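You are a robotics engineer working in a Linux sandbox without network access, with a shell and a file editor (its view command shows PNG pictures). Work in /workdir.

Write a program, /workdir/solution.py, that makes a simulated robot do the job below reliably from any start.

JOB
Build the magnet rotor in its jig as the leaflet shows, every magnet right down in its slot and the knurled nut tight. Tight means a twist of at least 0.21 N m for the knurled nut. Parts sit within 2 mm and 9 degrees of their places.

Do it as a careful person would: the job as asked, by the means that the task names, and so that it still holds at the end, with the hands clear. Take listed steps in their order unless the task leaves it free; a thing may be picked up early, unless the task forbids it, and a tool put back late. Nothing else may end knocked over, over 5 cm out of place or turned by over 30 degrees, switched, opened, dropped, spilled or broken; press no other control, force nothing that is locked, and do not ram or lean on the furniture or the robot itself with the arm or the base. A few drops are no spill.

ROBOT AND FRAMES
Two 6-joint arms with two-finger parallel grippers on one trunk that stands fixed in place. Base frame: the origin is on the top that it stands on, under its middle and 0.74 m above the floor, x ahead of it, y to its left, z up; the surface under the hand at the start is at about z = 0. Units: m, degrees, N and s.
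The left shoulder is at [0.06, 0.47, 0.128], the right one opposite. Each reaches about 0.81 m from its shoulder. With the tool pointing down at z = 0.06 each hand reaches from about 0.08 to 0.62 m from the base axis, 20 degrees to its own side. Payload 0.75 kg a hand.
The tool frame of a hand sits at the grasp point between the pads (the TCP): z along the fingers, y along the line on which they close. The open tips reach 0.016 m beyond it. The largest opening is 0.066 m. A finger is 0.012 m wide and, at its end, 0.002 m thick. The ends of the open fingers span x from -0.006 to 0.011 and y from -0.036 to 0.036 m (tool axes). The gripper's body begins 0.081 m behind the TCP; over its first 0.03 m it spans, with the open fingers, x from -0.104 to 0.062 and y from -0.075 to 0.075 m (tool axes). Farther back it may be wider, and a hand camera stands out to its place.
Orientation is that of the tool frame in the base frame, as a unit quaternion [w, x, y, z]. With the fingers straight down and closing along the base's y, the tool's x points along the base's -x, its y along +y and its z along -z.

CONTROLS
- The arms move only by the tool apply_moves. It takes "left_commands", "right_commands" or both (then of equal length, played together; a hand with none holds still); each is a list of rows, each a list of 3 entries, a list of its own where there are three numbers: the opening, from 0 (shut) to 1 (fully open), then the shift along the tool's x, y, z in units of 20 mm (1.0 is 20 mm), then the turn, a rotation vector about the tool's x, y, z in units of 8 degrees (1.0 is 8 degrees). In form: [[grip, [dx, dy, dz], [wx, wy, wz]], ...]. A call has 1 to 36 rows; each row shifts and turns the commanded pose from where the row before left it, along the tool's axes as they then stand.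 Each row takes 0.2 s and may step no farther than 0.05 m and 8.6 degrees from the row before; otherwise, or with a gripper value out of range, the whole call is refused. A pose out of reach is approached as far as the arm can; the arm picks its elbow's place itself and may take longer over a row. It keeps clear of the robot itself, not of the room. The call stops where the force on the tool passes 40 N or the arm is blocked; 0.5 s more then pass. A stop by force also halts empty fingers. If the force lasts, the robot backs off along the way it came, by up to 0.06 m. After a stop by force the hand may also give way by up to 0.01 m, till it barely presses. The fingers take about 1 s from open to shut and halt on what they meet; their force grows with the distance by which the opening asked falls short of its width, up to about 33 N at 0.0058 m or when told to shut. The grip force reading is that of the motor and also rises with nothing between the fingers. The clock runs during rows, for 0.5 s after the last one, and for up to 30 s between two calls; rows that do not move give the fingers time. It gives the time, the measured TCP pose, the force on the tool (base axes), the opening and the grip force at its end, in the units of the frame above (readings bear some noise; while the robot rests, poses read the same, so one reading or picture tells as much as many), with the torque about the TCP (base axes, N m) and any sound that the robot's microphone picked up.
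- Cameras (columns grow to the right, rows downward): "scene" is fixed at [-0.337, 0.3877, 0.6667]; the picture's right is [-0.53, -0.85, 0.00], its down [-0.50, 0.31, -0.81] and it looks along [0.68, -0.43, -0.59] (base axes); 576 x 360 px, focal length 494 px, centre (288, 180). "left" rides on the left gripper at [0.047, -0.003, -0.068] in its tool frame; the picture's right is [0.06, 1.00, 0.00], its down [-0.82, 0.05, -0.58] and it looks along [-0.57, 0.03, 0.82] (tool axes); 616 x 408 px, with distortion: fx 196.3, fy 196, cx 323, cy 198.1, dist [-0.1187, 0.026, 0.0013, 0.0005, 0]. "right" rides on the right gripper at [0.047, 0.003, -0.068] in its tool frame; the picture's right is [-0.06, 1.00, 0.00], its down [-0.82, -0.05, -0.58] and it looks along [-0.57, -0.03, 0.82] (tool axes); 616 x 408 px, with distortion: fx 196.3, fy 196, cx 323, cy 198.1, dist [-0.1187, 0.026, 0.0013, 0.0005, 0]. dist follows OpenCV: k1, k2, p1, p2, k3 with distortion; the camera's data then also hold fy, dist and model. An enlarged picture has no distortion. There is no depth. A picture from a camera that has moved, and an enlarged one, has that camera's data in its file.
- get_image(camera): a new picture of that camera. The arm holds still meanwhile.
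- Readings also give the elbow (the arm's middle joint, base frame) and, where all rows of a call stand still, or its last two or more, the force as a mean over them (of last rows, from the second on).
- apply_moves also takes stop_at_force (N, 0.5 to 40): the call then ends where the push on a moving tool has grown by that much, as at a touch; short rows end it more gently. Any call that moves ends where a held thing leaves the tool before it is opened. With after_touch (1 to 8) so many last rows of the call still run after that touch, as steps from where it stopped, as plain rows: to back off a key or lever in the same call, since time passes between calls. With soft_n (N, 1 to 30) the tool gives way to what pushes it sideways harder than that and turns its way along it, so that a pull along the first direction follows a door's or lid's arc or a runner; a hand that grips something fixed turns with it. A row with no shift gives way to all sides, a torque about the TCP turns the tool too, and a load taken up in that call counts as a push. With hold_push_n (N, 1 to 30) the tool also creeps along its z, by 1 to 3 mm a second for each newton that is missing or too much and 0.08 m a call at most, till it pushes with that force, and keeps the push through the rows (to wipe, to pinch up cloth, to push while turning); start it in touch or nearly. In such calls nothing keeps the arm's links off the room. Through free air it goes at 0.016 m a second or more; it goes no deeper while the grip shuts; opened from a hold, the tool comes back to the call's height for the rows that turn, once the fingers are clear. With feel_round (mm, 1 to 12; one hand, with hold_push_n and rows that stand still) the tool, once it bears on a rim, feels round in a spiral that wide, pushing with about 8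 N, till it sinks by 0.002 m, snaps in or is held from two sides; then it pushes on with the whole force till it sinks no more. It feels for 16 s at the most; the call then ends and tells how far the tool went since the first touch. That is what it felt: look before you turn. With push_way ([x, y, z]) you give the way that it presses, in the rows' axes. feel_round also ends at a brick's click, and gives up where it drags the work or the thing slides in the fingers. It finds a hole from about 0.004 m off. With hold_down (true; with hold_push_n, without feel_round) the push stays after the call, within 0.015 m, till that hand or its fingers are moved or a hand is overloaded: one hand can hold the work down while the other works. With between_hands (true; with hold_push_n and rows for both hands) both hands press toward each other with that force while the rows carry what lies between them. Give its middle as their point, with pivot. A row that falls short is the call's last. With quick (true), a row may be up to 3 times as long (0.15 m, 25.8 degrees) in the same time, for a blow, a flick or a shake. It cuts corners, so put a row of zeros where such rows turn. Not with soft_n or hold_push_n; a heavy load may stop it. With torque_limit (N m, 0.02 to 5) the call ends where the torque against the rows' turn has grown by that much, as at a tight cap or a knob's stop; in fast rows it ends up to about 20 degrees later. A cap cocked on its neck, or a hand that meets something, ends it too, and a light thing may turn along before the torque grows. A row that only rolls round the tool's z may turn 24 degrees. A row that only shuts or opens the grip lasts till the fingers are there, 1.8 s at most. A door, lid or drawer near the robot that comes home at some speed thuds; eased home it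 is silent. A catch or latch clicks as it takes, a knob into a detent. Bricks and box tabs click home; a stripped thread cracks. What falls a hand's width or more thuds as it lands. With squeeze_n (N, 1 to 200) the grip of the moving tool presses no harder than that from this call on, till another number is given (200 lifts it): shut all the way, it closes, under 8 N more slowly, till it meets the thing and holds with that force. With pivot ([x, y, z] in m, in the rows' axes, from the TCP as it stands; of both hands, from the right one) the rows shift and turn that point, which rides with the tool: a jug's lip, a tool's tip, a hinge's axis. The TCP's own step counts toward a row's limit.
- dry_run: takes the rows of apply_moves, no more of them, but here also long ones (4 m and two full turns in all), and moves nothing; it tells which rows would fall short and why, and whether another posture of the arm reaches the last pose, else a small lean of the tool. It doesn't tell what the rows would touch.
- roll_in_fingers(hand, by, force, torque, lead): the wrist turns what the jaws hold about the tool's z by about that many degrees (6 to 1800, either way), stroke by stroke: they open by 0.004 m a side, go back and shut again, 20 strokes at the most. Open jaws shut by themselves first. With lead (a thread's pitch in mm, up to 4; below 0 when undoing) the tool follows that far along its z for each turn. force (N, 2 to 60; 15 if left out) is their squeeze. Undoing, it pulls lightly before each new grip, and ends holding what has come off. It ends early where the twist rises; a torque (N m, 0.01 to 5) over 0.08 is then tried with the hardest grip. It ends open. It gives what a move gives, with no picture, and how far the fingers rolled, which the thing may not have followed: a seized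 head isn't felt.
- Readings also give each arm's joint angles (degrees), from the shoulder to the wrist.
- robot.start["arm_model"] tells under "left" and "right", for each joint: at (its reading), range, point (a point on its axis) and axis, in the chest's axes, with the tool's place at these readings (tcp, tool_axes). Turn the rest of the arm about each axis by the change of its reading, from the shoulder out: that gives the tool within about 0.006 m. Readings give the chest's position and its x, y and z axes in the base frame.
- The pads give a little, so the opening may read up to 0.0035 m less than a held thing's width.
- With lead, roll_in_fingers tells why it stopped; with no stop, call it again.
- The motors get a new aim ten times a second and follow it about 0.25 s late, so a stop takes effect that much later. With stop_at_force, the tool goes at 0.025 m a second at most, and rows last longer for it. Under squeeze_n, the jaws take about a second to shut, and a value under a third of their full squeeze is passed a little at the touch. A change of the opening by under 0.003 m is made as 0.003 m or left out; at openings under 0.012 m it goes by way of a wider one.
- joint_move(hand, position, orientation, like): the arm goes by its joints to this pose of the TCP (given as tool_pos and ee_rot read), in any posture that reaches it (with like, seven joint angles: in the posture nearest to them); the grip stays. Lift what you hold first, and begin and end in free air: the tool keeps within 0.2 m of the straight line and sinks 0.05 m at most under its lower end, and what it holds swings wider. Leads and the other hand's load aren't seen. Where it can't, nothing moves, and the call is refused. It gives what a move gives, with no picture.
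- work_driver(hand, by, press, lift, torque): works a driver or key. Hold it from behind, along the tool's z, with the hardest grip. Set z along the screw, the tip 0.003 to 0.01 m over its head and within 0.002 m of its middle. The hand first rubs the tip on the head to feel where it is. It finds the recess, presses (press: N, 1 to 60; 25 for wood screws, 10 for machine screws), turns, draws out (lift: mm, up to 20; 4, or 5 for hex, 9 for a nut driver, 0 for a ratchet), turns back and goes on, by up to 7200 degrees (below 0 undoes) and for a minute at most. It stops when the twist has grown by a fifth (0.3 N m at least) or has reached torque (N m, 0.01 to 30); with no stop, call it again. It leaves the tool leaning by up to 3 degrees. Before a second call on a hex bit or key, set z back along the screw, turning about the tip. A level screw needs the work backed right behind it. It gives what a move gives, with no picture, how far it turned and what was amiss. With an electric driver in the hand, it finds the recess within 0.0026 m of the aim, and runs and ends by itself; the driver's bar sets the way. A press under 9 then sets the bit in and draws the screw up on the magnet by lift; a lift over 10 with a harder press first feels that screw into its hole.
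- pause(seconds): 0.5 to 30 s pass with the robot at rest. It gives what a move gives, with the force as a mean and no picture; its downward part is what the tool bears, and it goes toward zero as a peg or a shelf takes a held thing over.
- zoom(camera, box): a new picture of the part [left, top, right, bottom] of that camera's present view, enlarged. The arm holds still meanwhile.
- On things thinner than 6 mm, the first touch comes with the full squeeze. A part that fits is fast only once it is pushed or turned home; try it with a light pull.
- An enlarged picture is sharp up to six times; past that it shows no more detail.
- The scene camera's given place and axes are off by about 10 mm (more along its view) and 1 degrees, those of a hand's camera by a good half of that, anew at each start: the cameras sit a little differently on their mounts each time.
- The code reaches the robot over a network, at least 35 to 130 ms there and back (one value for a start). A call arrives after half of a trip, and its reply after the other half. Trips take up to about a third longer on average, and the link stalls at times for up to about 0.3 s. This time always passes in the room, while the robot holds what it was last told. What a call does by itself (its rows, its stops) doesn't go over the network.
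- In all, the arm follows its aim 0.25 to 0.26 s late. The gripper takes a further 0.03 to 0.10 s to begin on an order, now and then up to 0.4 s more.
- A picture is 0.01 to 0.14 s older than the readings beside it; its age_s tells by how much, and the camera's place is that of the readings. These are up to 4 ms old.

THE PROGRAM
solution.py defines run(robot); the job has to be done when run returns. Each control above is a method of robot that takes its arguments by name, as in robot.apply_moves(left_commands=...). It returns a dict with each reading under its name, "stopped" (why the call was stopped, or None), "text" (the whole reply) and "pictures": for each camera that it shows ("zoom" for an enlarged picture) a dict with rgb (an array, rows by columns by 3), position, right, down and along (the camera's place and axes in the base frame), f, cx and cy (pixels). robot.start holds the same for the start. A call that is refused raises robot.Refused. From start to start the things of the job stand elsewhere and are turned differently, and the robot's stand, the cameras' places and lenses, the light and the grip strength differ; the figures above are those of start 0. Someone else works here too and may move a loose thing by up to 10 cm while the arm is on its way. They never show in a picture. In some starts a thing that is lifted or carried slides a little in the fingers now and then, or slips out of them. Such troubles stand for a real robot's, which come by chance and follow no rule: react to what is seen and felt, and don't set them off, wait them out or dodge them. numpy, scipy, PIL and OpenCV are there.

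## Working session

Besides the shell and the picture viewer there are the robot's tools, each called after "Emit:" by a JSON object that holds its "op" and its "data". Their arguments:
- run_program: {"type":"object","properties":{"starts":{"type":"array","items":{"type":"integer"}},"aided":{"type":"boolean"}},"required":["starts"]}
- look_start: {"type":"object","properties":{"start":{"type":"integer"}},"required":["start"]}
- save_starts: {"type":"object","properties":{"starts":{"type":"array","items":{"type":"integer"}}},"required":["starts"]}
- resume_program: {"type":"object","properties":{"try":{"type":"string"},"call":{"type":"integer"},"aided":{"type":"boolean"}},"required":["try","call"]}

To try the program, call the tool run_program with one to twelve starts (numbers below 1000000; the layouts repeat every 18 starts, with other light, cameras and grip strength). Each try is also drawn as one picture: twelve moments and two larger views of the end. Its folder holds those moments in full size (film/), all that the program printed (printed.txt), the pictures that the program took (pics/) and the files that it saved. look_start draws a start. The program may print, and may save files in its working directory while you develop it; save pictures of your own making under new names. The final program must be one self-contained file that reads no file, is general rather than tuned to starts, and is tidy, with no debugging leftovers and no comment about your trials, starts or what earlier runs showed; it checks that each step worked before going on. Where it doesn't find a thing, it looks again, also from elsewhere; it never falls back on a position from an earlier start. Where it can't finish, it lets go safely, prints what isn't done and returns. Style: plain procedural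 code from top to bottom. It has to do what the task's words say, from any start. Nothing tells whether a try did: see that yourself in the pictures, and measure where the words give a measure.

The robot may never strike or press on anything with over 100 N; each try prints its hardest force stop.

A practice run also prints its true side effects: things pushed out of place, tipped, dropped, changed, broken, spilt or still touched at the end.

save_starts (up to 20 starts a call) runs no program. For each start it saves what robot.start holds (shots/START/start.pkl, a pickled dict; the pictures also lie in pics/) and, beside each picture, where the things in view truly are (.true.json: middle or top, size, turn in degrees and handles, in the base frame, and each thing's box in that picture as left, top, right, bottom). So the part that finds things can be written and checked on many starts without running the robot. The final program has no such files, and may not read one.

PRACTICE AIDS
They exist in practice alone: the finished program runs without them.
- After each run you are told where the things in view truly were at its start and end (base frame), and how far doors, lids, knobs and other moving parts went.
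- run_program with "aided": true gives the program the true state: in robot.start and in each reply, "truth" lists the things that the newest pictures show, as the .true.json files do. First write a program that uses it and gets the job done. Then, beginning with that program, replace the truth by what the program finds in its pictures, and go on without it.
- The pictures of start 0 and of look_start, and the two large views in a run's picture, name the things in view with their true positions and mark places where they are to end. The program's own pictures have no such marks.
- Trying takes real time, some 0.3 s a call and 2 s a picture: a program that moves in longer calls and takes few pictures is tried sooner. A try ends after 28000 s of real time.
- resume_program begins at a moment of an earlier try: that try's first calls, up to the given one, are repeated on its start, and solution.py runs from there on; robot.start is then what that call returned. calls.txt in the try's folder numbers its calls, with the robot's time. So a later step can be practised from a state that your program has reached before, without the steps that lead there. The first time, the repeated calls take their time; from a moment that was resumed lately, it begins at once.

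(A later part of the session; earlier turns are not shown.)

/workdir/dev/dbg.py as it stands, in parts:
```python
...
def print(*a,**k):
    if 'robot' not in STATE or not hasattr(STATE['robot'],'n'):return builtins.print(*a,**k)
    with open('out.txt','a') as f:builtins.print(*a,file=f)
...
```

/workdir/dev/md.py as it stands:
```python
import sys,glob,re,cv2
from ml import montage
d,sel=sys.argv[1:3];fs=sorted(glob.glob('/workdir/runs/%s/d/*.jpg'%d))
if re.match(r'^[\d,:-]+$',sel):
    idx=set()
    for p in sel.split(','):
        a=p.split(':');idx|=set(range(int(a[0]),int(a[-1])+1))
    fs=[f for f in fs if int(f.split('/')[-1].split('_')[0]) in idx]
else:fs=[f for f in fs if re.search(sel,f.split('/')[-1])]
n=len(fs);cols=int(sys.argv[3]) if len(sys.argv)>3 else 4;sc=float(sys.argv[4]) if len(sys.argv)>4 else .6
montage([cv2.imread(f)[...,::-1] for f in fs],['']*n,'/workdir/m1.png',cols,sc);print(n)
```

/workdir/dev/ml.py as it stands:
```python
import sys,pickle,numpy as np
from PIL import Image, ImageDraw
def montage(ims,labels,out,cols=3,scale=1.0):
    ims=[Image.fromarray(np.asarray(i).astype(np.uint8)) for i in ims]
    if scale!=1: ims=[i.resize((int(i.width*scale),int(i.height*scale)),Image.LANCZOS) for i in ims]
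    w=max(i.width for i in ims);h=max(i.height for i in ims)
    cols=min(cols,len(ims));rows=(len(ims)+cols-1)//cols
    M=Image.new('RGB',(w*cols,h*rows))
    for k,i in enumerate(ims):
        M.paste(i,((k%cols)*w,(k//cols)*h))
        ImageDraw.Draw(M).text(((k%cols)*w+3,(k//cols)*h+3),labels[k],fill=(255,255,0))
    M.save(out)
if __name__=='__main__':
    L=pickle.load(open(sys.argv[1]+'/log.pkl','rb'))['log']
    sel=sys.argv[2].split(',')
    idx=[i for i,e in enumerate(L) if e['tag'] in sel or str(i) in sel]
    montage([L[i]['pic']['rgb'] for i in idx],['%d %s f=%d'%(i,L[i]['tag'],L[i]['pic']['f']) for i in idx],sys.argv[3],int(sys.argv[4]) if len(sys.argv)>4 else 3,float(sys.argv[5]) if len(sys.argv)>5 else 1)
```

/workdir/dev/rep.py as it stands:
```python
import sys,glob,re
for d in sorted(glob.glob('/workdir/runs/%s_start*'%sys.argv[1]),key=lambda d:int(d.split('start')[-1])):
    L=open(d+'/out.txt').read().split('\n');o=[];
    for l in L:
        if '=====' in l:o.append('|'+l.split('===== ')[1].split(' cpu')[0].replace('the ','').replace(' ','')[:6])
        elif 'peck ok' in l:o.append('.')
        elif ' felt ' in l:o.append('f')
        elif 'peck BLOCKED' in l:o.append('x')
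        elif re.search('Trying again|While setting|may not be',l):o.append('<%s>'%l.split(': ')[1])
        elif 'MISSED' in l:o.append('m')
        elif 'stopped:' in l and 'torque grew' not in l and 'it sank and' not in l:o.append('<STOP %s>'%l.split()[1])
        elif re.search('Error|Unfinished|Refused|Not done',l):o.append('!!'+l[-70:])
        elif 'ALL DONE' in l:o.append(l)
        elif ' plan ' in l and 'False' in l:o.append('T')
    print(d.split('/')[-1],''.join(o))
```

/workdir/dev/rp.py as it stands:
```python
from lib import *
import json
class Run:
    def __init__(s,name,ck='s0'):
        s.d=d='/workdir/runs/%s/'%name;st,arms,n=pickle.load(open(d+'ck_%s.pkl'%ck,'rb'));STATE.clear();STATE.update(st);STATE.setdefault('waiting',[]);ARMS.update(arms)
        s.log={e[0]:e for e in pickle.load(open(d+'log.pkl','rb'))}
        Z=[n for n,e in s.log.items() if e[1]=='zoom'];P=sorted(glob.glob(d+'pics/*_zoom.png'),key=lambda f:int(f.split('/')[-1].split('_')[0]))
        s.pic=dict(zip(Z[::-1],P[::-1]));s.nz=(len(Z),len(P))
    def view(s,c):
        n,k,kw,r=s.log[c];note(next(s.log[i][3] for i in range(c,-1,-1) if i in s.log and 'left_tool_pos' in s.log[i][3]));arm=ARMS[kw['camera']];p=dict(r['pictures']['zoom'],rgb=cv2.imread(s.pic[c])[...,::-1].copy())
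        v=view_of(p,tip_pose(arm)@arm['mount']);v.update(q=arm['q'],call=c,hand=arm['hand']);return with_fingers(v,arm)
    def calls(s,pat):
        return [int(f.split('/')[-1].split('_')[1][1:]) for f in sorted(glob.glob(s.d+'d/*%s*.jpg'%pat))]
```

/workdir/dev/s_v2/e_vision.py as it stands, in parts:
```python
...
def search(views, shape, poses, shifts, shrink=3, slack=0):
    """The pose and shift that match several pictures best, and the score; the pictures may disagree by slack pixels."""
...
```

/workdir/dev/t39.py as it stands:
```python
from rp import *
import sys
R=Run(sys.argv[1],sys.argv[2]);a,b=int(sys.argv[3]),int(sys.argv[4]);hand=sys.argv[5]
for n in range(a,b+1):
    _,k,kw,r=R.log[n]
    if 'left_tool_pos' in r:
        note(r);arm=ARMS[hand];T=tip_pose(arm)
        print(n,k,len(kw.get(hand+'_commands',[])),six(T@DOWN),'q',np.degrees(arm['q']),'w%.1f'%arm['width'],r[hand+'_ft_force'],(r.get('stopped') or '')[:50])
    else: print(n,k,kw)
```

Emit:
{"op": "run_program", "data": {"starts": [239,243,244,245,246,247,248,249,250,251]}}

```text
start 239: the program ran to its end; ended at 1259 s after 668 calls; force stops 0; side effects: none; picture: runs/053_start239/film.png
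truly, at the start (base frame, m): rotor shaft middle [0.321, 0.47, 0.042], turned 71.0 degrees; brass end plate middle [0.35, 0.309, 0.018], turned -90.0 degrees; brass end plate middle [0.35, 0.221, 0.018], turned -90.0 degrees; slotted rotor core middle [0.058, 0.252, 0.015], turned 37.0 degrees; wide magnet middle [0.343, -0.109, 0.019], turned -90.0 degrees; wide magnet middle [0.343, -0.153, 0.019], turned -90.0 degrees; wide magnet middle [0.343, -0.197, 0.019], turned -90.0 degrees; wide magnet middle [0.343, -0.241, 0.019], turned -90.0 degrees; narrow magnet middle [0.283, -0.109, 0.019], turned -90.0 degrees; narrow magnet middle [0.283, -0.153, 0.019], turned -90.0 degrees; narrow magnet middle [0.283, -0.197, 0.019], turned -90.0 degrees; narrow magnet middle [0.283, -0.241, 0.019], turned -90.0 degrees; knurled nut middle [0.17, 0.118, 0.008], turned -36.0 degrees; leaflet middle [0.555, 0.022, 0.133], turned -91.0 degrees
truly, at the end (base frame, m): rotor shaft middle [0.285, 0.05, 0.05], turned 88.0 degrees; brass end plate middle [0.285, 0.05, 0.038], turned -97.0 degrees; brass end plate middle [0.285, 0.05, 0.072], turned 11.0 degrees; slotted rotor core middle [0.285, 0.05, 0.055], turned 84.0 degrees; wide magnet middle [0.284, 0.036, 0.055], turned -6.0 degrees; wide magnet middle [0.299, 0.048, 0.055], turned -96.0 degrees; wide magnet middle [0.271, 0.052, 0.055], turned -95.0 degrees; narrow magnet middle [0.283, 0.028, 0.055], turned 174.0 degrees; narrow magnet middle [0.308, 0.048, 0.055], turned -96.0 degrees; narrow magnet middle [0.287, 0.072, 0.055], turned 174.0 degrees; narrow magnet middle [0.263, 0.053, 0.055], turned -96.0 degrees; knurled nut middle [0.285, 0.05, 0.082], turned 14.0 degrees
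CHECKPOINT s8 call 663 t 1249.9
[668 1258s] ALL DONE

start 243: the program ran to its end; ended at 1713 s after 919 calls; force stops 0; side effects: none; picture: runs/053_start243/film.png
truly, at the start (base frame, m): rotor shaft middle [0.126, -0.036, 0.042], turned 27.0 degrees; brass end plate middle [0.35, 0.309, 0.018], turned -90.0 degrees; brass end plate middle [0.35, 0.221, 0.018], turned -90.0 degrees; slotted rotor core middle [0.266, 0.421, 0.015], turned 22.0 degrees; wide magnet middle [0.343, -0.109, 0.019], turned -90.0 degrees; wide magnet middle [0.343, -0.153, 0.019], turned -90.0 degrees; wide magnet middle [0.343, -0.197, 0.019], turned -90.0 degrees; wide magnet middle [0.343, -0.241, 0.019], turned -90.0 degrees; narrow magnet middle [0.283, -0.109, 0.019], turned -90.0 degrees; narrow magnet middle [0.283, -0.153, 0.019], turned -90.0 degrees; narrow magnet middle [0.283, -0.197, 0.019], turned -90.0 degrees; narrow magnet middle [0.283, -0.241, 0.019], turned -90.0 degrees; knurled nut middle [0.213, 0.133, 0.008], turned -127.0 degrees; leaflet middle [0.507, 0.138, 0.133], turned -89.0 degrees
truly, at the end (base frame, m): rotor shaft middle [0.285, 0.05, 0.05], turned -92.0 degrees; brass end plate middle [0.285, 0.05, 0.072], turned 175.0 degrees; brass end plate middle [0.285, 0.05, 0.038], turned 86.0 degrees; slotted rotor core middle [0.285, 0.05, 0.055], turned -95.0 degrees; wide magnet middle [0.284, 0.036, 0.055], turned -5.0 degrees; wide magnet middle [0.299, 0.049, 0.055], turned -95.0 degrees; narrow magnet middle [0.283, 0.028, 0.055], turned 175.0 degrees; knurled nut middle [0.285, 0.05, 0.082], turned -88.0 degrees; leaflet middle [0.507, 0.138, 0.133], turned -89.0 degrees
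CHECKPOINT s8 call 914 t 1705.6
[919 1713s] ALL DONE

start 244: the program ran to its end; ended at 1316 s after 724 calls; force stops 3, the hardest at 56 N; side effects: none; picture: runs/053_start244/film.png
truly, at the start (base frame, m): rotor shaft middle [0.375, 0.001, 0.042], turned 45.0 degrees; brass end plate middle [0.35, 0.309, 0.018], turned -90.0 degrees; brass end plate middle [0.35, 0.221, 0.018], turned -90.0 degrees; slotted rotor core middle [0.117, 0.088, 0.015], turned 94.0 degrees; wide magnet middle [0.343, -0.109, 0.019], turned -90.0 degrees; wide magnet middle [0.343, -0.153, 0.019], turned -90.0 degrees; wide magnet middle [0.343, -0.197, 0.019], turned -90.0 degrees; wide magnet middle [0.343, -0.241, 0.019], turned -90.0 degrees; narrow magnet middle [0.283, -0.109, 0.019], turned -90.0 degrees; narrow magnet middle [0.283, -0.153, 0.019], turned -90.0 degrees; narrow magnet middle [0.283, -0.197, 0.019], turned -90.0 degrees; narrow magnet middle [0.283, -0.241, 0.019], turned -90.0 degrees; knurled nut middle [0.261, 0.124, 0.008], turned -69.0 degrees; leaflet middle [0.561, 0.049, 0.133], turned -87.0 degrees
truly, at the end (base frame, m): rotor shaft middle [0.285, 0.05, 0.05], turned 90.0 degrees; brass end plate middle [0.285, 0.05, 0.038], turned -89.0 degrees; brass end plate middle [0.285, 0.05, 0.072], turned 15.0 degrees; slotted rotor core middle [0.285, 0.05, 0.055], turned 90.0 degrees; wide magnet middle [0.285, 0.036, 0.055], turned 0.0 degrees; wide magnet middle [0.299, 0.05, 0.055], turned -90.0 degrees; wide magnet middle [0.285, 0.064, 0.055], turned 0.0 degrees; wide magnet middle [0.271, 0.05, 0.055], turned -90.0 degrees; narrow magnet middle [0.285, 0.027, 0.055], turned 1.0 degrees; narrow magnet middle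 [0.308, 0.05, 0.055], turned -92.0 degrees; narrow magnet middle [0.285, 0.072, 0.055], turned 0.0 degrees; narrow magnet middle [0.263, 0.05, 0.055], turned -92.0 degrees; knurled nut middle [0.261, 0.124, 0.008], turned -69.0 degrees
    raise Unfinished("the " + shape["name"] + " isn't in its place")
<run_path>.Unfinished: the nut isn't in its place

start 245: the program ran to its end; ended at 1331 s after 724 calls; force stops 0; side effects: none; picture: runs/053_start245/film.png
truly, at the start (base frame, m): rotor shaft middle [0.255, 0.348, 0.042], turned -105.0 degrees; brass end plate middle [0.35, 0.309, 0.018], turned -90.0 degrees; brass end plate middle [0.35, 0.221, 0.018], turned -90.0 degrees; slotted rotor core middle [0.15, 0.34, 0.015], turned 79.0 degrees; wide magnet middle [0.343, -0.109, 0.019], turned -90.0 degrees; wide magnet middle [0.343, -0.153, 0.019], turned -90.0 degrees; wide magnet middle [0.343, -0.197, 0.019], turned -90.0 degrees; wide magnet middle [0.343, -0.241, 0.019], turned -90.0 degrees; narrow magnet middle [0.283, -0.109, 0.019], turned -90.0 degrees; narrow magnet middle [0.283, -0.153, 0.019], turned -90.0 degrees; narrow magnet middle [0.283, -0.197, 0.019], turned -90.0 degrees; narrow magnet middle [0.283, -0.241, 0.019], turned -90.0 degrees; knurled nut middle [0.176, 0.106, 0.008], turned 111.0 degrees; leaflet middle [0.599, -0.077, 0.133], turned -83.0 degrees
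truly, at the end (base frame, m): rotor shaft middle [0.285, 0.05, 0.05], turned 88.0 degrees; brass end plate middle [0.285, 0.05, 0.038], turned -80.0 degrees; brass end plate middle [0.285, 0.05, 0.072], turned -78.0 degrees; slotted rotor core middle [0.285, 0.05, 0.055], turned -96.0 degrees; wide magnet middle [0.284, 0.036, 0.055], turned -6.0 degrees; wide magnet middle [0.299, 0.049, 0.055], turned 84.0 degrees; wide magnet middle [0.286, 0.064, 0.055], turned -6.0 degrees; wide magnet middle [0.271, 0.051, 0.055], turned -96.0 degrees; narrow magnet middle [0.283, 0.028, 0.055], turned 174.0 degrees; narrow magnet middle [0.308, 0.048, 0.055], turned -96.0 degrees; narrow magnet middle [0.287, 0.072, 0.055], turned -5.0 degrees; narrow magnet middle [0.263, 0.052, 0.055], turned -96.0 degrees; knurled nut middle [0.285, 0.05, 0.082], turned 115.0 degrees
CHECKPOINT s8 call 719 t 1323.3
[724 1331s] ALL DONE

start 246: the program ran to its end; ended at 674 s after 319 calls; force stops 0; side effects: none; picture: runs/053_start246/film.png
truly, at the start (base frame, m): rotor shaft middle [0.143, 0.366, 0.042], turned 66.0 degrees; brass end plate middle [0.3, 0.309, 0.018], turned -90.0 degrees; brass end plate middle [0.3, 0.221, 0.018], turned -90.0 degrees; slotted rotor core middle [0.36, 0.009, 0.015], turned 51.0 degrees; wide magnet middle [0.293, -0.109, 0.019], turned -90.0 degrees; wide magnet middle [0.293, -0.153, 0.019], turned -90.0 degrees; wide magnet middle [0.293, -0.197, 0.019], turned -90.0 degrees; wide magnet middle [0.293, -0.241, 0.019], turned -90.0 degrees; narrow magnet middle [0.233, -0.109, 0.019], turned -90.0 degrees; narrow magnet middle [0.233, -0.153, 0.019], turned -90.0 degrees; narrow magnet middle [0.233, -0.197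, 0.019], turned -90.0 degrees; narrow magnet middle [0.233, -0.241, 0.019], turned -90.0 degrees; knurled nut middle [0.174, 0.109, 0.008], turned 18.0 degrees; leaflet middle [0.541, 0.079, 0.133], turned -86.0 degrees
truly, at the end (base frame, m): rotor shaft middle [0.387, 0.464, 0.009], turned -148.0 degrees; brass end plate middle [0.3, 0.309, 0.018], turned -90.0 degrees; brass end plate middle [0.3, 0.221, 0.018], turned -90.0 degrees; slotted rotor core middle [0.36, 0.009, 0.015], turned 51.0 degrees; wide magnet middle [0.293, -0.109, 0.019], turned -90.0 degrees; wide magnet middle [0.293, -0.153, 0.019], turned -90.0 degrees; wide magnet middle [0.293, -0.197, 0.019], turned -90.0 degrees; wide magnet middle [0.293, -0.241, 0.019], turned -90.0 degrees; narrow magnet middle [0.233, -0.109, 0.019], turned -90.0 degrees; narrow magnet middle [0.233, -0.153, 0.019], turned -90.0 degrees; narrow magnet middle [0.233, -0.197, 0.019], turned -90.0 degrees; narrow magnet middle [0.233, -0.241, 0.019], turned -90.0 degrees; knurled nut middle [0.174, 0.109, 0.008], turned 18.0 degrees
    raise Unfinished("the " + shape["name"] + " isn't in its place")
<run_path>.Unfinished: the shaft isn't in its place

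start 247: the program ran to its end; ended at 1320 s after 727 calls; force stops 0; side effects: none; picture: runs/053_start247/film.png
truly, at the start (base frame, m): rotor shaft middle [0.364, 0.124, 0.042], turned 0.0 degrees; brass end plate middle [0.35, 0.309, 0.018], turned -90.0 degrees; brass end plate middle [0.35, 0.221, 0.018], turned -90.0 degrees; slotted rotor core middle [0.142, 0.34, 0.015], turned -144.0 degrees; wide magnet middle [0.343, -0.109, 0.019], turned -90.0 degrees; wide magnet middle [0.343, -0.153, 0.019], turned -90.0 degrees; wide magnet middle [0.343, -0.197, 0.019], turned -90.0 degrees; wide magnet middle [0.343, -0.241, 0.019], turned -90.0 degrees; narrow magnet middle [0.283, -0.109, 0.019], turned -90.0 degrees; narrow magnet middle [0.283, -0.153, 0.019], turned -90.0 degrees; narrow magnet middle [0.283, -0.197, 0.019], turned -90.0 degrees; narrow magnet middle [0.283, -0.241, 0.019], turned -90.0 degrees; knurled nut middle [0.203, 0.115, 0.008], turned -24.0 degrees; leaflet middle [0.547, 0.04, 0.133], turned -85.0 degrees
truly, at the end (base frame, m): rotor shaft middle [0.285, 0.05, 0.05], turned 90.0 degrees; brass end plate middle [0.285, 0.05, 0.038], turned -94.0 degrees; brass end plate middle [0.286, 0.05, 0.072], turned -78.0 degrees; slotted rotor core middle [0.285, 0.05, 0.055], turned 87.0 degrees; wide magnet middle [0.284, 0.036, 0.055], turned -3.0 degrees; wide magnet middle [0.299, 0.049, 0.055], turned -93.0 degrees; wide magnet middle [0.286, 0.064, 0.055], turned -3.0 degrees; wide magnet middle [0.271, 0.051, 0.055], turned -93.0 degrees; narrow magnet middle [0.284, 0.028, 0.055], turned -3.0 degrees; narrow magnet middle [0.307, 0.049, 0.055], turned -95.0 degrees; narrow magnet middle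 [0.286, 0.073, 0.055], turned -3.0 degrees; narrow magnet middle [0.262, 0.051, 0.055], turned -93.0 degrees; knurled nut middle [0.285, 0.05, 0.082], turned -18.0 degrees
CHECKPOINT s8 call 722 t 1312.5
[727 1320s] ALL DONE

start 248: the program ran to its end; ended at 1288 s after 709 calls; force stops 0; side effects: none; picture: runs/053_start248/film.png
truly, at the start (base frame, m): rotor shaft middle [0.368, 0.128, 0.042], turned 144.0 degrees; brass end plate middle [0.35, 0.309, 0.018], turned -90.0 degrees; brass end plate middle [0.35, 0.221, 0.018], turned -90.0 degrees; slotted rotor core middle [0.195, 0.466, 0.015], turned 56.0 degrees; wide magnet middle [0.343, -0.109, 0.019], turned -90.0 degrees; wide magnet middle [0.343, -0.153, 0.019], turned -90.0 degrees; wide magnet middle [0.343, -0.197, 0.019], turned -90.0 degrees; wide magnet middle [0.343, -0.241, 0.019], turned -90.0 degrees; narrow magnet middle [0.283, -0.109, 0.019], turned -90.0 degrees; narrow magnet middle [0.283, -0.153, 0.019], turned -90.0 degrees; narrow magnet middle [0.283, -0.197, 0.019], turned -90.0 degrees; narrow magnet middle [0.283, -0.241, 0.019], turned -90.0 degrees; knurled nut middle [0.161, 0.114, 0.008], turned 109.0 degrees; leaflet middle [0.582, 0.075, 0.133], turned -95.0 degrees
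truly, at the end (base frame, m): rotor shaft middle [0.285, 0.05, 0.05], turned 88.0 degrees; brass end plate middle [0.285, 0.05, 0.038], turned -80.0 degrees; brass end plate middle [0.285, 0.05, 0.072], turned -81.0 degrees; slotted rotor core middle [0.285, 0.05, 0.055], turned -95.0 degrees; wide magnet middle [0.284, 0.036, 0.055], turned 175.0 degrees; wide magnet middle [0.299, 0.049, 0.055], turned -95.0 degrees; wide magnet middle [0.286, 0.064, 0.055], turned -4.0 degrees; narrow magnet middle [0.283, 0.028, 0.055], turned -4.0 degrees; knurled nut middle [0.285, 0.05, 0.082], turned -57.0 degrees
CHECKPOINT s8 call 704 t 1280.2
[709 1288s] ALL DONE

start 249: the program ran to its end; ended at 1239 s after 605 calls; force stops 0; side effects: none; picture: runs/053_start249/film.png
truly, at the start (base frame, m): rotor shaft middle [0.053, 0.072, 0.042], turned -52.0 degrees; brass end plate middle [0.25, 0.359, 0.018], turned -90.0 degrees; brass end plate middle [0.25, 0.271, 0.018], turned -90.0 degrees; slotted rotor core middle [0.205, 0.483, 0.015], turned 97.0 degrees; wide magnet middle [0.243, -0.059, 0.019], turned -90.0 degrees; wide magnet middle [0.243, -0.103, 0.019], turned -90.0 degrees; wide magnet middle [0.243, -0.147, 0.019], turned -90.0 degrees; wide magnet middle [0.243, -0.191, 0.019], turned -90.0 degrees; narrow magnet middle [0.183, -0.059, 0.019], turned -90.0 degrees; narrow magnet middle [0.183, -0.103, 0.019], turned -90.0 degrees; narrow magnet middle [0.183, -0.147, 0.019], turned -90.0 degrees; narrow magnet middle [0.183, -0.191, 0.019], turned -90.0 degrees; knurled nut middle [0.063, 0.151, 0.008], turned 106.0 degrees; leaflet middle [0.472, 0.179, 0.133], turned -94.0 degrees
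truly, at the end (base frame, m): rotor shaft middle [0.185, 0.1, 0.05], turned 89.0 degrees; brass end plate middle [0.25, 0.359, 0.018], turned -90.0 degrees; brass end plate middle [0.185, 0.1, 0.038], turned -93.0 degrees; slotted rotor core middle [0.185, 0.1, 0.055], turned -92.0 degrees; wide magnet middle [0.184, 0.086, 0.055], turned -3.0 degrees; narrow magnet middle [0.183, -0.059, 0.019], turned -90.0 degrees; narrow magnet middle [0.183, -0.103, 0.019], turned -90.0 degrees; narrow magnet middle [0.183, -0.147, 0.019], turned -90.0 degrees; narrow magnet middle [0.183, -0.191, 0.019], turned -90.0 degrees; knurled nut middle [0.063, 0.151, 0.008], turned 106.0 degrees; leaflet middle [0.472, 0.179, 0.133], turned -94.0 degrees
    raise Unfinished("the " + shape["name"] + " lies out of reach")
<run_path>.Unfinished: the wide magnet lies out of reach

start 250: the program ran to its end; ended at 1177 s after 507 calls; force stops 0; side effects: none; picture: runs/053_start250/film.png
truly, at the start (base frame, m): rotor shaft middle [0.382, 0.041, 0.042], turned 90.0 degrees; brass end plate middle [0.35, 0.309, 0.018], turned -90.0 degrees; brass end plate middle [0.35, 0.221, 0.018], turned -90.0 degrees; slotted rotor core middle [0.305, 0.475, 0.015], turned 176.0 degrees; wide magnet middle [0.343, -0.109, 0.019], turned -90.0 degrees; wide magnet middle [0.343, -0.153, 0.019], turned -90.0 degrees; wide magnet middle [0.343, -0.197, 0.019], turned -90.0 degrees; wide magnet middle [0.343, -0.241, 0.019], turned -90.0 degrees; narrow magnet middle [0.283, -0.109, 0.019], turned -90.0 degrees; narrow magnet middle [0.283, -0.153, 0.019], turned -90.0 degrees; narrow magnet middle [0.283, -0.197, 0.019], turned -90.0 degrees; narrow magnet middle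 [0.283, -0.241, 0.019], turned -90.0 degrees; knurled nut middle [0.18, 0.261, 0.008], turned -170.0 degrees; leaflet middle [0.556, 0.12, 0.133], turned -93.0 degrees
truly, at the end (base frame, m): rotor shaft middle [0.282, 0.042, 0.07], turned 90.0 degrees; brass end plate middle [0.282, 0.042, 0.058], turned -92.0 degrees; brass end plate middle [0.35, 0.221, 0.018], turned -90.0 degrees; slotted rotor core middle [0.282, 0.042, 0.075], turned 88.0 degrees; wide magnet middle [0.281, 0.028, 0.075], turned 178.0 degrees; wide magnet middle [0.343, -0.153, 0.019], turned -90.0 degrees; wide magnet middle [0.343, -0.197, 0.019], turned -90.0 degrees; wide magnet middle [0.343, -0.241, 0.019], turned -90.0 degrees; narrow magnet middle [0.283, -0.109, 0.019], turned -90.0 degrees; narrow magnet middle [0.283, -0.153, 0.019], turned -90.0 degrees; narrow magnet middle [0.283, -0.197, 0.019], turned -90.0 degrees; narrow magnet middle [0.283, -0.241, 0.019], turned -90.0 degrees; knurled nut middle [0.18, 0.261, 0.008], turned -170.0 degrees
    raise Unfinished("the " + shape["name"] + " lies out of reach")
<run_path>.Unfinished: the wide magnet lies out of reach

start 251: the program ran to its end; ended at 1453 s after 753 calls; force stops 0; side effects: none; picture: runs/053_start251/film.png
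truly, at the start (base frame, m): rotor shaft middle [0.184, 0.376, 0.042], turned -107.0 degrees; brass end plate middle [0.35, 0.309, 0.018], turned -90.0 degrees; brass end plate middle [0.35, 0.221, 0.018], turned -90.0 degrees; slotted rotor core middle [0.353, 0.47, 0.015], turned -151.0 degrees; wide magnet middle [0.343, -0.109, 0.019], turned -90.0 degrees; wide magnet middle [0.343, -0.153, 0.019], turned -90.0 degrees; wide magnet middle [0.343, -0.197, 0.019], turned -90.0 degrees; wide magnet middle [0.343, -0.241, 0.019], turned -90.0 degrees; narrow magnet middle [0.283, -0.109, 0.019], turned -90.0 degrees; narrow magnet middle [0.283, -0.153, 0.019], turned -90.0 degrees; narrow magnet middle [0.283, -0.197, 0.019], turned -90.0 degrees; narrow magnet middle [0.283, -0.241, 0.019], turned -90.0 degrees; knurled nut middle [0.177, 0.286, 0.008], turned 159.0 degrees
truly, at the end (base frame, m): rotor shaft middle [0.285, 0.05, 0.05], turned 88.0 degrees; brass end plate middle [0.285, 0.05, 0.038], turned 86.0 degrees; brass end plate middle [0.285, 0.05, 0.072], turned 171.0 degrees; slotted rotor core middle [0.285, 0.05, 0.055], turned 84.0 degrees; wide magnet middle [0.284, 0.036, 0.055], turned 175.0 degrees; wide magnet middle [0.299, 0.049, 0.055], turned -95.0 degrees; wide magnet middle [0.287, 0.064, 0.055], turned -5.0 degrees; wide magnet middle [0.271, 0.051, 0.055], turned -95.0 degrees; narrow magnet middle [0.283, 0.028, 0.055], turned 174.0 degrees; narrow magnet middle [0.308, 0.048, 0.055], turned -95.0 degrees; narrow magnet middle [0.287, 0.072, 0.055], turned -6.0 degrees; knurled nut middle [0.285, 0.05, 0.082], turned 152.0 degrees
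CHECKPOINT s8 call 748 t 1445.2
[753 1453s] ALL DONE
```

```bash
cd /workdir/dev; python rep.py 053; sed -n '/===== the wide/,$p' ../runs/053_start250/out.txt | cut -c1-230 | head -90
```

```text
053_start239 |findin|shaft.|lowerp.|core.|widemaf..f.f.|narrowf...ff.|upperp.|nut.|tighte[668 1258s] ALL DONE
053_start243 |findin|shaftxxxxxxxx<the shaft didn't go on>T<the fingers didn't get round the shaft>TT.|lowerpf.|core.|widema..f..|narrow.f..fx.|upperp.|nut.|tighte[919 1713s] ALL DONE
053_start244 |findin|shaft.|lowerp.|core.|widemafxf..f..|narrow....|upperp.|nutT<the fingers didn't get round the nut>T<STOP 618><the fingers didn't get round the nut>T<STOP 641><the fingers didn't get round the nut>T<the nut isn't where it was>T<the nut isn't where it was>T<STOP 705><the fingers didn't get round the nut>!!    raise Unfinished("the " + shape["name"] + " isn't in its place")!!<run_path>.Unfinished: the nut isn't in its place
053_start245 |findin|shaft.|lowerp.|core.|widema....|narrow..f.f.|upperp.|nut.|tighte[724 1331s] ALL DONE
053_start246 |findin|shaftTT<the fingers missed the shaft>TT<the fingers missed the shaft>T<the fingers missed the shaft>T<the fingers missed the shaft>T<the fingers missed the shaft>T<the fingers missed the shaft>!!    raise Unfinished("the " + shape["name"] + " isn't in its place")!!<run_path>.Unfinished: the shaft isn't in its place
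053_start247 |findin|shaft.|lowerp.|core.|widemafx....|narrow....|upperp.|nut.|tighte[727 1320s] ALL DONE
053_start248 |findin|shaftxxx.|lowerp.|core.|widema....|narrow..f.f.|upperp.|nut.|tightem[709 1288s] ALL DONE
053_start249 |findin|shaftT.|lowerp.|core.|widema...fx.<the hand didn't get to the jig>!!    raise Unfinished("the " + shape["name"] + " lies out of reach")!!<run_path>.Unfinished: the wide magnet lies out of reach
053_start250 |findin|shaft.|lowerp.|core.|widemaf.<the core isn't to be seen><the wide magnet isn't where it was>!!    raise Unfinished("the " + shape["name"] + " lies out of reach")!!<run_path>.Unfinished: the wide magnet lies out of reach
053_start251 |findin|shaftT.|lowerp.|corex.|widema....|narrowf....|upperp.|nutf.|tighte[753 1453s] ALL DONE
[247 471s] ===== the wide magnets cpu 46
[247 471s] candidates tray 0.68(315,-173,14 t0) 0.67(316,-130,15 t0) 0.50(314,-218,14 t0) 0.41(313,-130,14 t0) 0.24(375,-217,17 t0)
[252 518s] confirm tray [315.53 -173.16  17.28] tilt 0 score 1.12 share 0.99
[252 518s] plan wide magnet right True cost 10.0 w 4.8 [ 15.69 -15.69  88.99 345.55 -106.14  25.18] [  0.00 -20.00   0.02 288.48  37.05  60.68]
[263 540s] shut [  0.87   0.47  -0.16] w 3.7
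[264 542s] post [128.05 -46.61  81.58 146.64 162.96 196.06]
     socket 0.98 0.0,0.1,-0.2,0.4 socket 0.96 0.1,0.7,-0.0,1.6 1.14/1.11
[270 554s] in hand wide magnet 0.99 [ -0.99  -0.83  -0.93   1.10   0.17  -0.61]
     aim -0.6,0.7 aim -1.2,0.4 aim -1.0,-1.2 aim -0.9,-0.7 28:-0.9,-0.8,2.0 22:-0.5,0.3,2.7 20:-0.4,0.4,3.5
[286 592s] felt [ -0.77   0.65  13.61]
[286 592s] peck ok
Trying again: the core isn't to be seen
     socket 0.20 6.8,3.5,-8.5,-0.7
[306 627s] confirm wide magnet [283.66  50.37  23.20] tilt 55 score 0.59 share 0.34
[312 641s] candidates wide magnet 0.94(339,296,20 t60) 0.75(280,-101,31 t30) 0.75(473,60,25 t0) 0.68(243,61,11 t60) 0.67(356,-162,13 t0)
[316 675s] confirm wide magnet [355.01 313.24  10.68] tilt 100 score 0.68 share 0.31
[320 685s] confirm wide magnet [352.96 307.47  16.76] tilt 108 score 0.67 share 0.27
[325 700s] confirm wide magnet [284.59 -106.82  25.60] tilt 51 score 0.87 share 0.53
[362 764s] candidates wide magnet 0.81(489,21,33 t30) 0.81(350,310,10 t30) 0.75(183,260,13 t60) 0.75(244,65,15 t30) 0.67(496,67,31 t0)
[366 802s] confirm wide magnet [483.66  24.27  36.99] tilt 26 score 0.73 share 0.37
[370 815s] confirm wide magnet [349.50 312.04  13.36] tilt 20 score 0.68 share 0.42
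[374 826s] confirm wide magnet [180.48 261.81  10.38] tilt 99 score 0.71 share 0.36
[410 885s] candidates wide magnet 0.97(521,675,21 t30) 0.89(301,672,37 t30) 0.88(296,672,37 t30) 0.81(372,677,13 t30) 0.79(481,23,37 t30)
[414 924s] confirm wide magnet [541.75 681.43   3.85] tilt 90 score 0.68 share 0.74
[418 938s] confirm wide magnet [542.44 678.28  14.04] tilt 92 score 0.66 share 0.64
[422 952s] confirm wide magnet [325.44 671.46  12.94] tilt 31 score 0.57 share 0.47
[426 963s] confirm wide magnet [307.97 674.57   6.37] tilt 87 score 0.49 share 0.40
[430 974s] confirm wide magnet [313.06 677.82  11.21] tilt 69 score 0.45 share 0.53
[434 986s] confirm wide magnet [359.13 697.77   5.76] tilt 94 score 0.52 share 0.41
[471 1050s] candidates wide magnet 0.78(354,309,12 t60) 0.75(468,-10,28 t30) 0.72(481,23,37 t30) 0.72(481,23,37 t30) 0.71(482,22,37 t30)
[475 1086s] confirm wide magnet [348.42 312.23  13.95] tilt 18 score 0.68 share 0.36
[479 1098s] confirm wide magnet [460.08  13.60  16.86] tilt 67 score 0.81 share 0.56
[483 1107s] confirm wide magnet [461.40  27.45  15.76] tilt 53 score 0.86 share 0.59
[483 1107s] plan wide magnet left True cost 37.1 w 18.9 [-30.04 -27.96 -17.40 457.36  30.90  16.60] [-11.78  11.77  89.45 287.45  36.28  60.60]
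Trying again: the wide magnet isn't where it was
[502 1159s] confirm wide magnet [458.24  29.30  19.67] tilt 62 score 0.87 share 0.64
[502 1159s] turning place 56.73044422835716 [  0.00   0.00  30.00  90.00 -80.00   0.00]
Traceback (most recent call last):
  File "solution.py", line 1776, in run
    step(*arguments);checkpoint('s%d'%i)
    ~~~~^^^^^^^^^^^^
  File "solution.py", line 1595, in fill_slots
    fill_slot(shape, rz(yaw) @ at(radius) @ rz(90), STATE["waiting"].pop(0))
    ~~~~~~~~~^^^^^^^^^^^^^^^^^^^^^^^^^^^^^^^^^^^^^^^^^^^^^^^^^^^^^^^^^^^^^^^
  File "solution.py", line 1578, in fill_slot
    arm, H, goal = fetch(shape, T, ["right", "left"], goals)
                   ~~~~~^^^^^^^^^^^^^^^^^^^^^^^^^^^^^^^^^^^^
  File "solution.py", line 1356, in fetch
    raise Unfinished("the " + shape["name"] + " lies out of reach")
<run_path>.Unfinished: the wide magnet lies out of reach
```

```bash
cd /workdir/dev; python t39.py 053_start250 s3 283 304 right | sed 's/  */ /g' | cut -c1-200; ls ../runs/053_start250/d | awk -F_ '{n=substr($2,2)+0; if(n>=266&&n<=306)print}' | tr '\n' ' '
```

```text
283 apply_moves 2 [ -1.20 -18.96 -0.98 287.81 36.10 90.76] q [ 73.20 39.86 54.86 -21.00 82.48 78.90] w3.7 [-1.4, -5.6, 3.6] 
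284 apply_moves 4 [ -0.75 -19.14 -1.00 288.15 37.17 85.99] q [ 73.22 39.81 55.90 -21.12 81.08 79.34] w3.7 [0.7, 3.3, 3.7] 
285 apply_moves 3 [ -0.66 -19.09 -0.97 288.22 37.27 84.50] q [ 73.18 39.81 56.17 -21.06 80.73 79.37] w3.7 [0.7, 2.9, 4.3] 
286 apply_moves 10 [ 0.33 -20.00 -1.86 287.90 37.51 74.40] q [ 73.46 39.22 59.38 -21.98 77.34 81.71] w3.7 [0.8, -4.3, 3.2] 
287 apply_moves 1 [ -0.09 -20.06 -2.18 288.70 35.60 74.55] q [ 73.39 39.22 59.37 -22.14 77.77 81.92] w8.8 [-0.1, -0.7, 1.5] 
288 apply_moves 4 [ -0.77 -19.34 -2.27 285.98 33.60 76.34] q [ 73.42 39.24 58.82 -21.53 79.10 81.61] w10.5 [5.6, -6.4, -15.9] 
289 apply_moves 3 [ -2.03 -18.11 -1.20 281.84 33.72 121.48] q [ 73.52 39.49 49.48 -20.23 89.09 77.40] w9.5 [-0.9, -2.8, -4.4] 
290 joint_move 0 [ -1.15 -18.97 -1.60 284.46 34.83 131.81] q [ 73.51 38.96 48.62 -20.81 89.39 77.52] w9.5 [-0.2, -2.1, -4.9] 
291 apply_moves 4 [ -0.74 -19.17 -1.00 288.22 36.65 147.40] q [ 73.20 39.57 44.58 -20.82 92.01 75.63] w9.5 [-4.0, -16.5, -5.6] 
292 zoom {'camera': 'left', 'box': [290, 98, 344, 153]}
293 apply_moves 0 [ -0.72 -19.17 -0.96 288.33 36.78 147.51] q [ 73.19 39.59 44.53 -20.81 92.01 75.57] w9.5 [-4.7, -14.3, -4.8] 
294 joint_move 0 [ -0.69 -19.19 -0.96 288.43 36.88 147.61] q [ 73.19 39.59 44.51 -20.81 91.99 75.57] w9.5 [-4.3, -13.2, -3.6] 
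295 apply_moves 1 [ -0.98 -18.97 -0.91 288.80 36.62 147.51] q [ 73.10 39.97 43.79 -20.69 92.61 75.28] w21.4 [-5.6, -16.8, -4.6] 
296 joint_move 0 [ -0.97 -18.97 -0.92 288.80 36.73 147.61] q [ 73.10 40.00 43.73 -20.69 92.64 75.28] w21.4 [-5.2, -15.6, -5.8] 
297 apply_moves 0 [ -0.86 -18.92 -1.01 289.11 37.16 147.93] q [ 73.05 40.09 43.49 -20.61 92.70 75.30] w21.4 [-3.4, -11.2, -2.8] 
298 apply_moves 10 [-18.59 -24.22 -43.83 310.74 -57.92 132.23] q [ 69.07 40.92 48.10 -26.56 110.08 112.19] w21.4 [0.6, 2.4, 2.8] 
299 zoom {'camera': 'right', 'box': [297, 83, 353, 141]}
300 apply_moves 19 [ 39.32 -22.93 -0.05 307.67 -188.81 139.64] q [ 41.37 -17.94 135.71 35.31 23.90 13.68] w21.4 [6.2, 4.9, 0.7] 
301 zoom {'camera': 'right', 'box': [278, 67, 330, 123]}
302 apply_moves 21 [ 0.13 -0.55 89.73 169.76 -390.70 199.89] q [ 37.88 -43.30 127.81 -2.29 96.24 -49.46] w21.4 [1.4, 0.7, -5.4] 
303 apply_moves 0 [ 0.13 -0.78 89.82 169.94 -390.18 201.47] q [ 37.97 -43.33 127.52 -2.27 96.36 -49.46] w21.4 [2.2, 1.0, -3.8] 
304 zoom {'camera': 'left', 'box': [279, 57, 352, 135]}
070_c270_core.jpg 071_c270_core.jpg 072_c270_widemagnet_held.jpg 073_c270_widemagnet_held.jpg 074_c292_core.jpg 075_c301_widemagnet.jpg 076_c301_widemagnet.jpg 077_c306_widemagnet.jpg 078_c306_widemagnet.jpg 079_c306_narrowmagnet.jpg 080_c306_narrowmagnet.jpg 
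```

```bash
cd /workdir/dev; python md.py 053_start250 70:78 3 0.7; grep -h "felt\|peck" ../runs/053_start2{39,44,45,47,48,51}/out.txt | grep felt | cut -d' ' -f3- | tr '\n' ' '
```

```text
9
felt [ -0.15   0.36  16.66] felt [  0.58   1.70  12.43] felt [ -0.22   0.41  15.79] felt [  0.02   0.99  11.06] felt [ -1.25   1.59  17.63] felt [ -0.38   1.92  12.01] felt [ -1.60   2.25  28.34] felt [ -0.53   0.90  13.33] felt [ -0.04   1.28  11.43] felt [  1.29   1.63  11.13] felt [ -0.08   1.01  12.20] felt [ -0.51   7.74  23.79] felt [  0.49   1.96  12.57] felt [  0.43   0.06  15.75] felt [  1.86   0.73  11.33] felt [  0.52  -0.97  -1.18] 
```

View /workdir/m1.png

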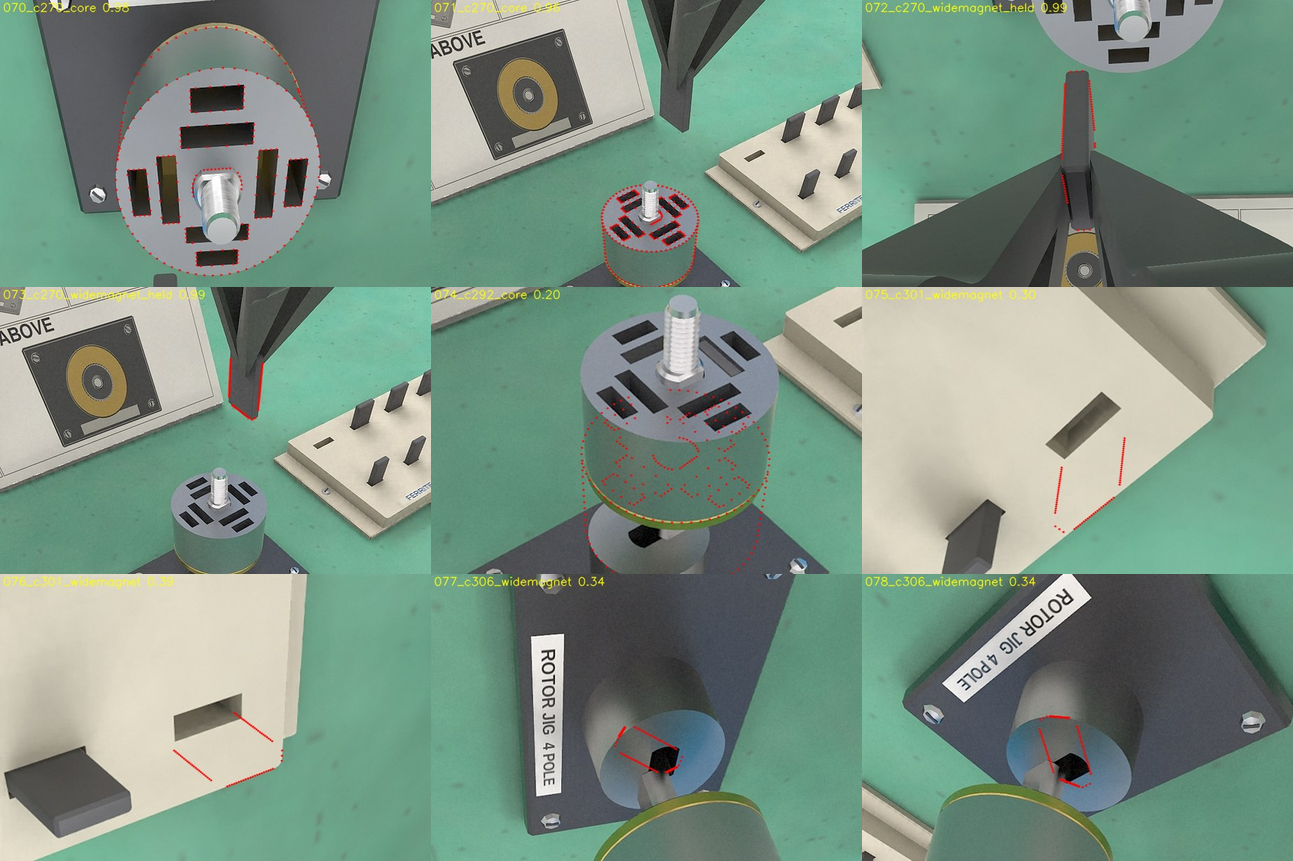

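```bash
cd /workdir/dev; cat > st.py <<'EOF'
import glob,re,sys,collections
C=collections.defaultdict(list)
for d in sorted(sum((glob.glob('/workdir/runs/%s_start*'%a) for a in sys.argv[1:]),[])):
    k=None;i=0
    for l in open(d+'/out.txt'):
        m=re.search(r'plan (wide|narrow) magnet (\w+) True cost ([\d.]+) w ([\d.]+)',l)
        if m: k=(m[1],m[4],i%4);C[k].append('');i+=1
        elif 'CHECKPOINT s5' in l:k=None
        elif k and ' felt ' in l:C[k][-1]+='f'
        elif k and 'peck BLOCKED' in l:C[k][-1]+='x'
        elif k and 'peck ok' in l:C[k][-1]+='.'
for k in sorted(C):print(k,len(C[k]),dict(collections.Counter(C[k])))
EOF
python st.py 051 052 053; sed -n '/===== the wide/,$p' ../runs/053_start249/out.txt | cut -c1-230 | head -70
```

```text
('narrow', '12.9', 0) 10 {'fxf.': 1, '.': 7, 'ffx.': 1, 'ff.': 1}
('narrow', '12.9', 1) 1 {'.': 1}
('narrow', '12.9', 2) 16 {'fx.': 1, 'ff.': 1, '.': 11, 'f.': 3}
('narrow', '12.9', 3) 3 {'.': 2, 'f.': 1}
('narrow', '4.8', 0) 7 {'f.': 3, '.': 4}
('narrow', '4.8', 1) 16 {'f.': 4, '.': 11, 'fx.': 1}
('narrow', '4.8', 2) 1 {'f.': 1}
('narrow', '4.8', 3) 14 {'.': 8, 'fxf.': 1, 'fx.': 2, 'f.': 2, 'ff.': 1}
('wide', '18.9', 0) 15 {'xfx.': 1, '.': 8, 'ff.': 2, 'f.': 2, 'fxf.': 1, 'fx.': 1}
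('wide', '18.9', 1) 9 {'.': 8, '': 1}
('wide', '18.9', 2) 18 {'x.': 1, '.': 10, 'fx.': 1, 'f.': 6}
('wide', '18.9', 3) 9 {'f.': 3, '.': 6}
('wide', '4.8', 0) 4 {'.': 3, 'f.': 1}
('wide', '4.8', 1) 10 {'.': 8, 'f.': 2}
('wide', '4.8', 3) 9 {'.': 6, 'f.': 2, 'fx.': 1}
[271 506s] ===== the wide magnets cpu 54
[271 506s] candidates tray 0.68(213,-124,14 t0) 0.35(214,-79,14 t0) 0.33(152,-86,18 t0) 0.31(211,-82,15 t0) 0.28(511,344,20 t0)
[277 554s] confirm tray [212.88 -124.16  14.91] tilt 0 score 0.88 share 0.98
[314 615s] candidates tray 0.58(210,-126,17 t0) 0.29(451,-217,20 t0) 0.29(385,9,20 t0) 0.28(380,9,20 t0) 0.26(212,-36,15 t0)
[319 663s] confirm tray [212.08 -123.71  15.21] tilt 0 score 0.92 share 0.93
[354 722s] candidates tray 0.50(211,-124,15 t0) 0.36(211,-80,12 t0) 0.36(214,-124,2 t0) 0.33(270,-123,3 t0) 0.32(269,-125,2 t0)
[359 764s] confirm tray [213.01 -124.54  14.39] tilt 0 score 0.88 share 0.90
[394 822s] candidates tray 0.43(213,-168,14 t0) 0.39(253,324,-1 t0) 0.39(211,-82,20 t0) 0.34(148,-124,21 t0) 0.26(217,-168,-1 t0)
[399 864s] confirm tray [212.86 -125.76  15.88] tilt 0 score 0.81 share 0.96
[403 875s] confirm tray [213.33 -124.76  16.02] tilt 0 score 0.94 share 0.98
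[408 893s] confirm tray [242.03 322.38  -6.29] tilt 0 score 0.33 share 0.40
[408 893s] plan wide magnet right True cost 11.2 w 18.9 [  0.01 -25.01   0.08 244.50 -58.71  25.29] [ 19.61 -19.61  88.45 185.79  87.34  60.78]
[420 920s] shut [  0.19  -0.10  -1.08] w 18.0
[421 922s] post [128.05 -46.61  81.58  42.65 215.97 200.69]
     socket 0.88 -0.5,0.2,0.3,0.3 socket 0.95 -0.5,-0.1,-0.9,2.3 0.93/0.91
[427 934s] in hand wide magnet 0.98 [ -0.64  -0.40  -0.98  -0.62  -0.15  -0.26]
     aim -0.1,-0.5 aim 0.3,-1.0 aim -1.3,-0.6 aim 0.1,1.1 28:-0.1,0.1,-0.7 22:0.0,0.2,-0.5 17:-0.1,0.0,0.6 13:-0.8,-0.1,0.3
[443 955s] peck ok
     socket 0.97 -1.0,0.5,-0.8,2.1 socket 0.93 -0.9,0.3,0.2,0.4
[449 960s] slot 0.85 0 0
CHECKPOINT m14_0 call 449 t 960.3
[449 960s] plan wide magnet right True cost 13.3 w 4.8 [ 15.70 -15.69  89.09 243.30 -101.69  25.19] [ 15.70 -15.69  89.01 199.79 101.10  60.68]
[460 975s] shut [ -0.88  -0.44  -0.13] w 3.8
     socket 0.92 -0.9,0.1,0.2,0.5 socket 0.94 -1.0,0.0,-0.9,2.2 1.04/1.01
[466 982s] in hand wide magnet 1.00 [ -0.03   0.81   0.89  -0.83  -0.28  -0.15]
     aim -0.3,0.2 28:0.1,-0.2,0.6 22:0.3,0.2,1.1 20:0.1,-0.0,1.0
[472 991s] peck ok
     socket 0.97 -0.4,-0.0,-0.8,1.8 socket 0.92 -0.3,0.1,0.3,0.3
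[478 996s] slot 0.84 0 0
CHECKPOINT m14_90 call 478 t 995.8
[478 996s] plan wide magnet right True cost 11.2 w 18.9 [  0.01 -25.01   0.08 244.63 -146.71  25.29] [ 19.61 -19.61  88.45 185.79 115.34  60.78]
[489 1012s] shut [ -0.49   0.44  -0.21] w 18.0
     socket 0.93 -0.3,-0.0,0.3,0.4 socket 0.95 -0.3,-0.2,-1.2,2.0 0.98/0.95
[495 1020s] in hand wide magnet 0.94 [ -0.24  -0.41  -1.05   0.63  -0.04   2.05]
     aim -1.4,-0.7 aim -0.0,0.4 28:0.2,0.5,0.6 22:0.0,0.9,2.0 17:0.2,1.0,3.0 11:0.3,0.8,1.9
[505 1034s] peck ok
     socket 0.98 -1.3,-0.1,-0.7,1.8 socket 0.89 -1.3,-0.0,0.2,0.5
[511 1039s] slot 0.79 0 0
CHECKPOINT m14_180 call 511 t 1039.4
[511 1039s] plan wide magnet right True cost 13.3 w 4.8 [ 15.70 -15.69  89.09 243.43 -189.69  25.20] [ 15.70 -15.69  89.01 171.79 101.10  60.68]
[522 1055s] shut [ -0.30  -0.11  -0.09] w 3.8
     socket 0.92 -1.3,-0.2,-0.1,0.4 socket 0.93 -1.3,-0.0,-0.5,2.2 1.01/0.98
[528 1063s] in hand wide magnet 0.95 [ -0.15   0.30   1.36  -0.84  -0.32   0.38]
     aim -1.8,0.2 aim 1.3,0.5 aim -2.5,-0.1 aim -1.2,0.1 28:-1.1,0.3,1.1 22:-0.7,2.4,6.5
[543 1098s] felt [ -1.32  -3.87  23.12]
[543 1098s] peck BLOCKED
     socket 0.94 -2.7,-0.4,0.2,0.2 socket 0.95 -2.7,-0.3,-0.7,2.4 0.74/0.89
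[550 1104s] in hand wide magnet 1.00 [  1.13 -12.59  -0.62  -1.90   0.10  -1.86]
     aim 0.1,1.5 aim 0.5,1.7 aim 0.3,0.8 aim -0.2,-0.6 28:-0.2,-0.3,-0.8 22:-0.1,-0.5,-0.6
[564 1123s] peck ok
Trying again: the hand didn't get to the jig
[582 1161s] confirm wide magnet [185.42 102.31  36.85] tilt 56 score 0.51 share 0.32
[588 1174s] candidates wide magnet 0.82(380,82,13 t60) 0.80(374,85,16 t60) 0.77(144,114,13 t30) 0.76(419,64,28 t90) 0.73(161,91,13 t30)
[592 1202s] confirm wide magnet [358.55  80.76  32.35] tilt 62 score 0.81 share 0.47
[596 1212s] confirm wide magnet [375.32  77.96  15.41] tilt 69 score 0.80 share 0.43
[600 1223s] confirm wide magnet [370.27  87.97  19.29] tilt 64 score 0.89 share 0.66
[600 1223s] turning place 62.26101183895291 [  0.00   0.00 120.00 330.00 -80.00   0.00]
Traceback (most recent call last):
  File "solution.py", line 1776, in run
    step(*arguments);checkpoint('s%d'%i)
    ~~~~^^^^^^^^^^^^
  File "solution.py", line 1595, in fill_slots
    fill_slot(shape, rz(yaw) @ at(radius) @ rz(90), STATE["waiting"].pop(0))
    ~~~~~~~~~^^^^^^^^^^^^^^^^^^^^^^^^^^^^^^^^^^^^^^^^^^^^^^^^^^^^^^^^^^^^^^^
  File "solution.py", line 1578, in fill_slot
    arm, H, goal = fetch(shape, T, ["right", "left"], goals)
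                   ~~~~~^^^^^^^^^^^^^^^^^^^^^^^^^^^^^^^^^^^^
  File "solution.py", line 1356, in fetch
    raise Unfinished("the " + shape["name"] + " lies out of reach")
<run_path>.Unfinished: the wide magnet lies out of reach
```

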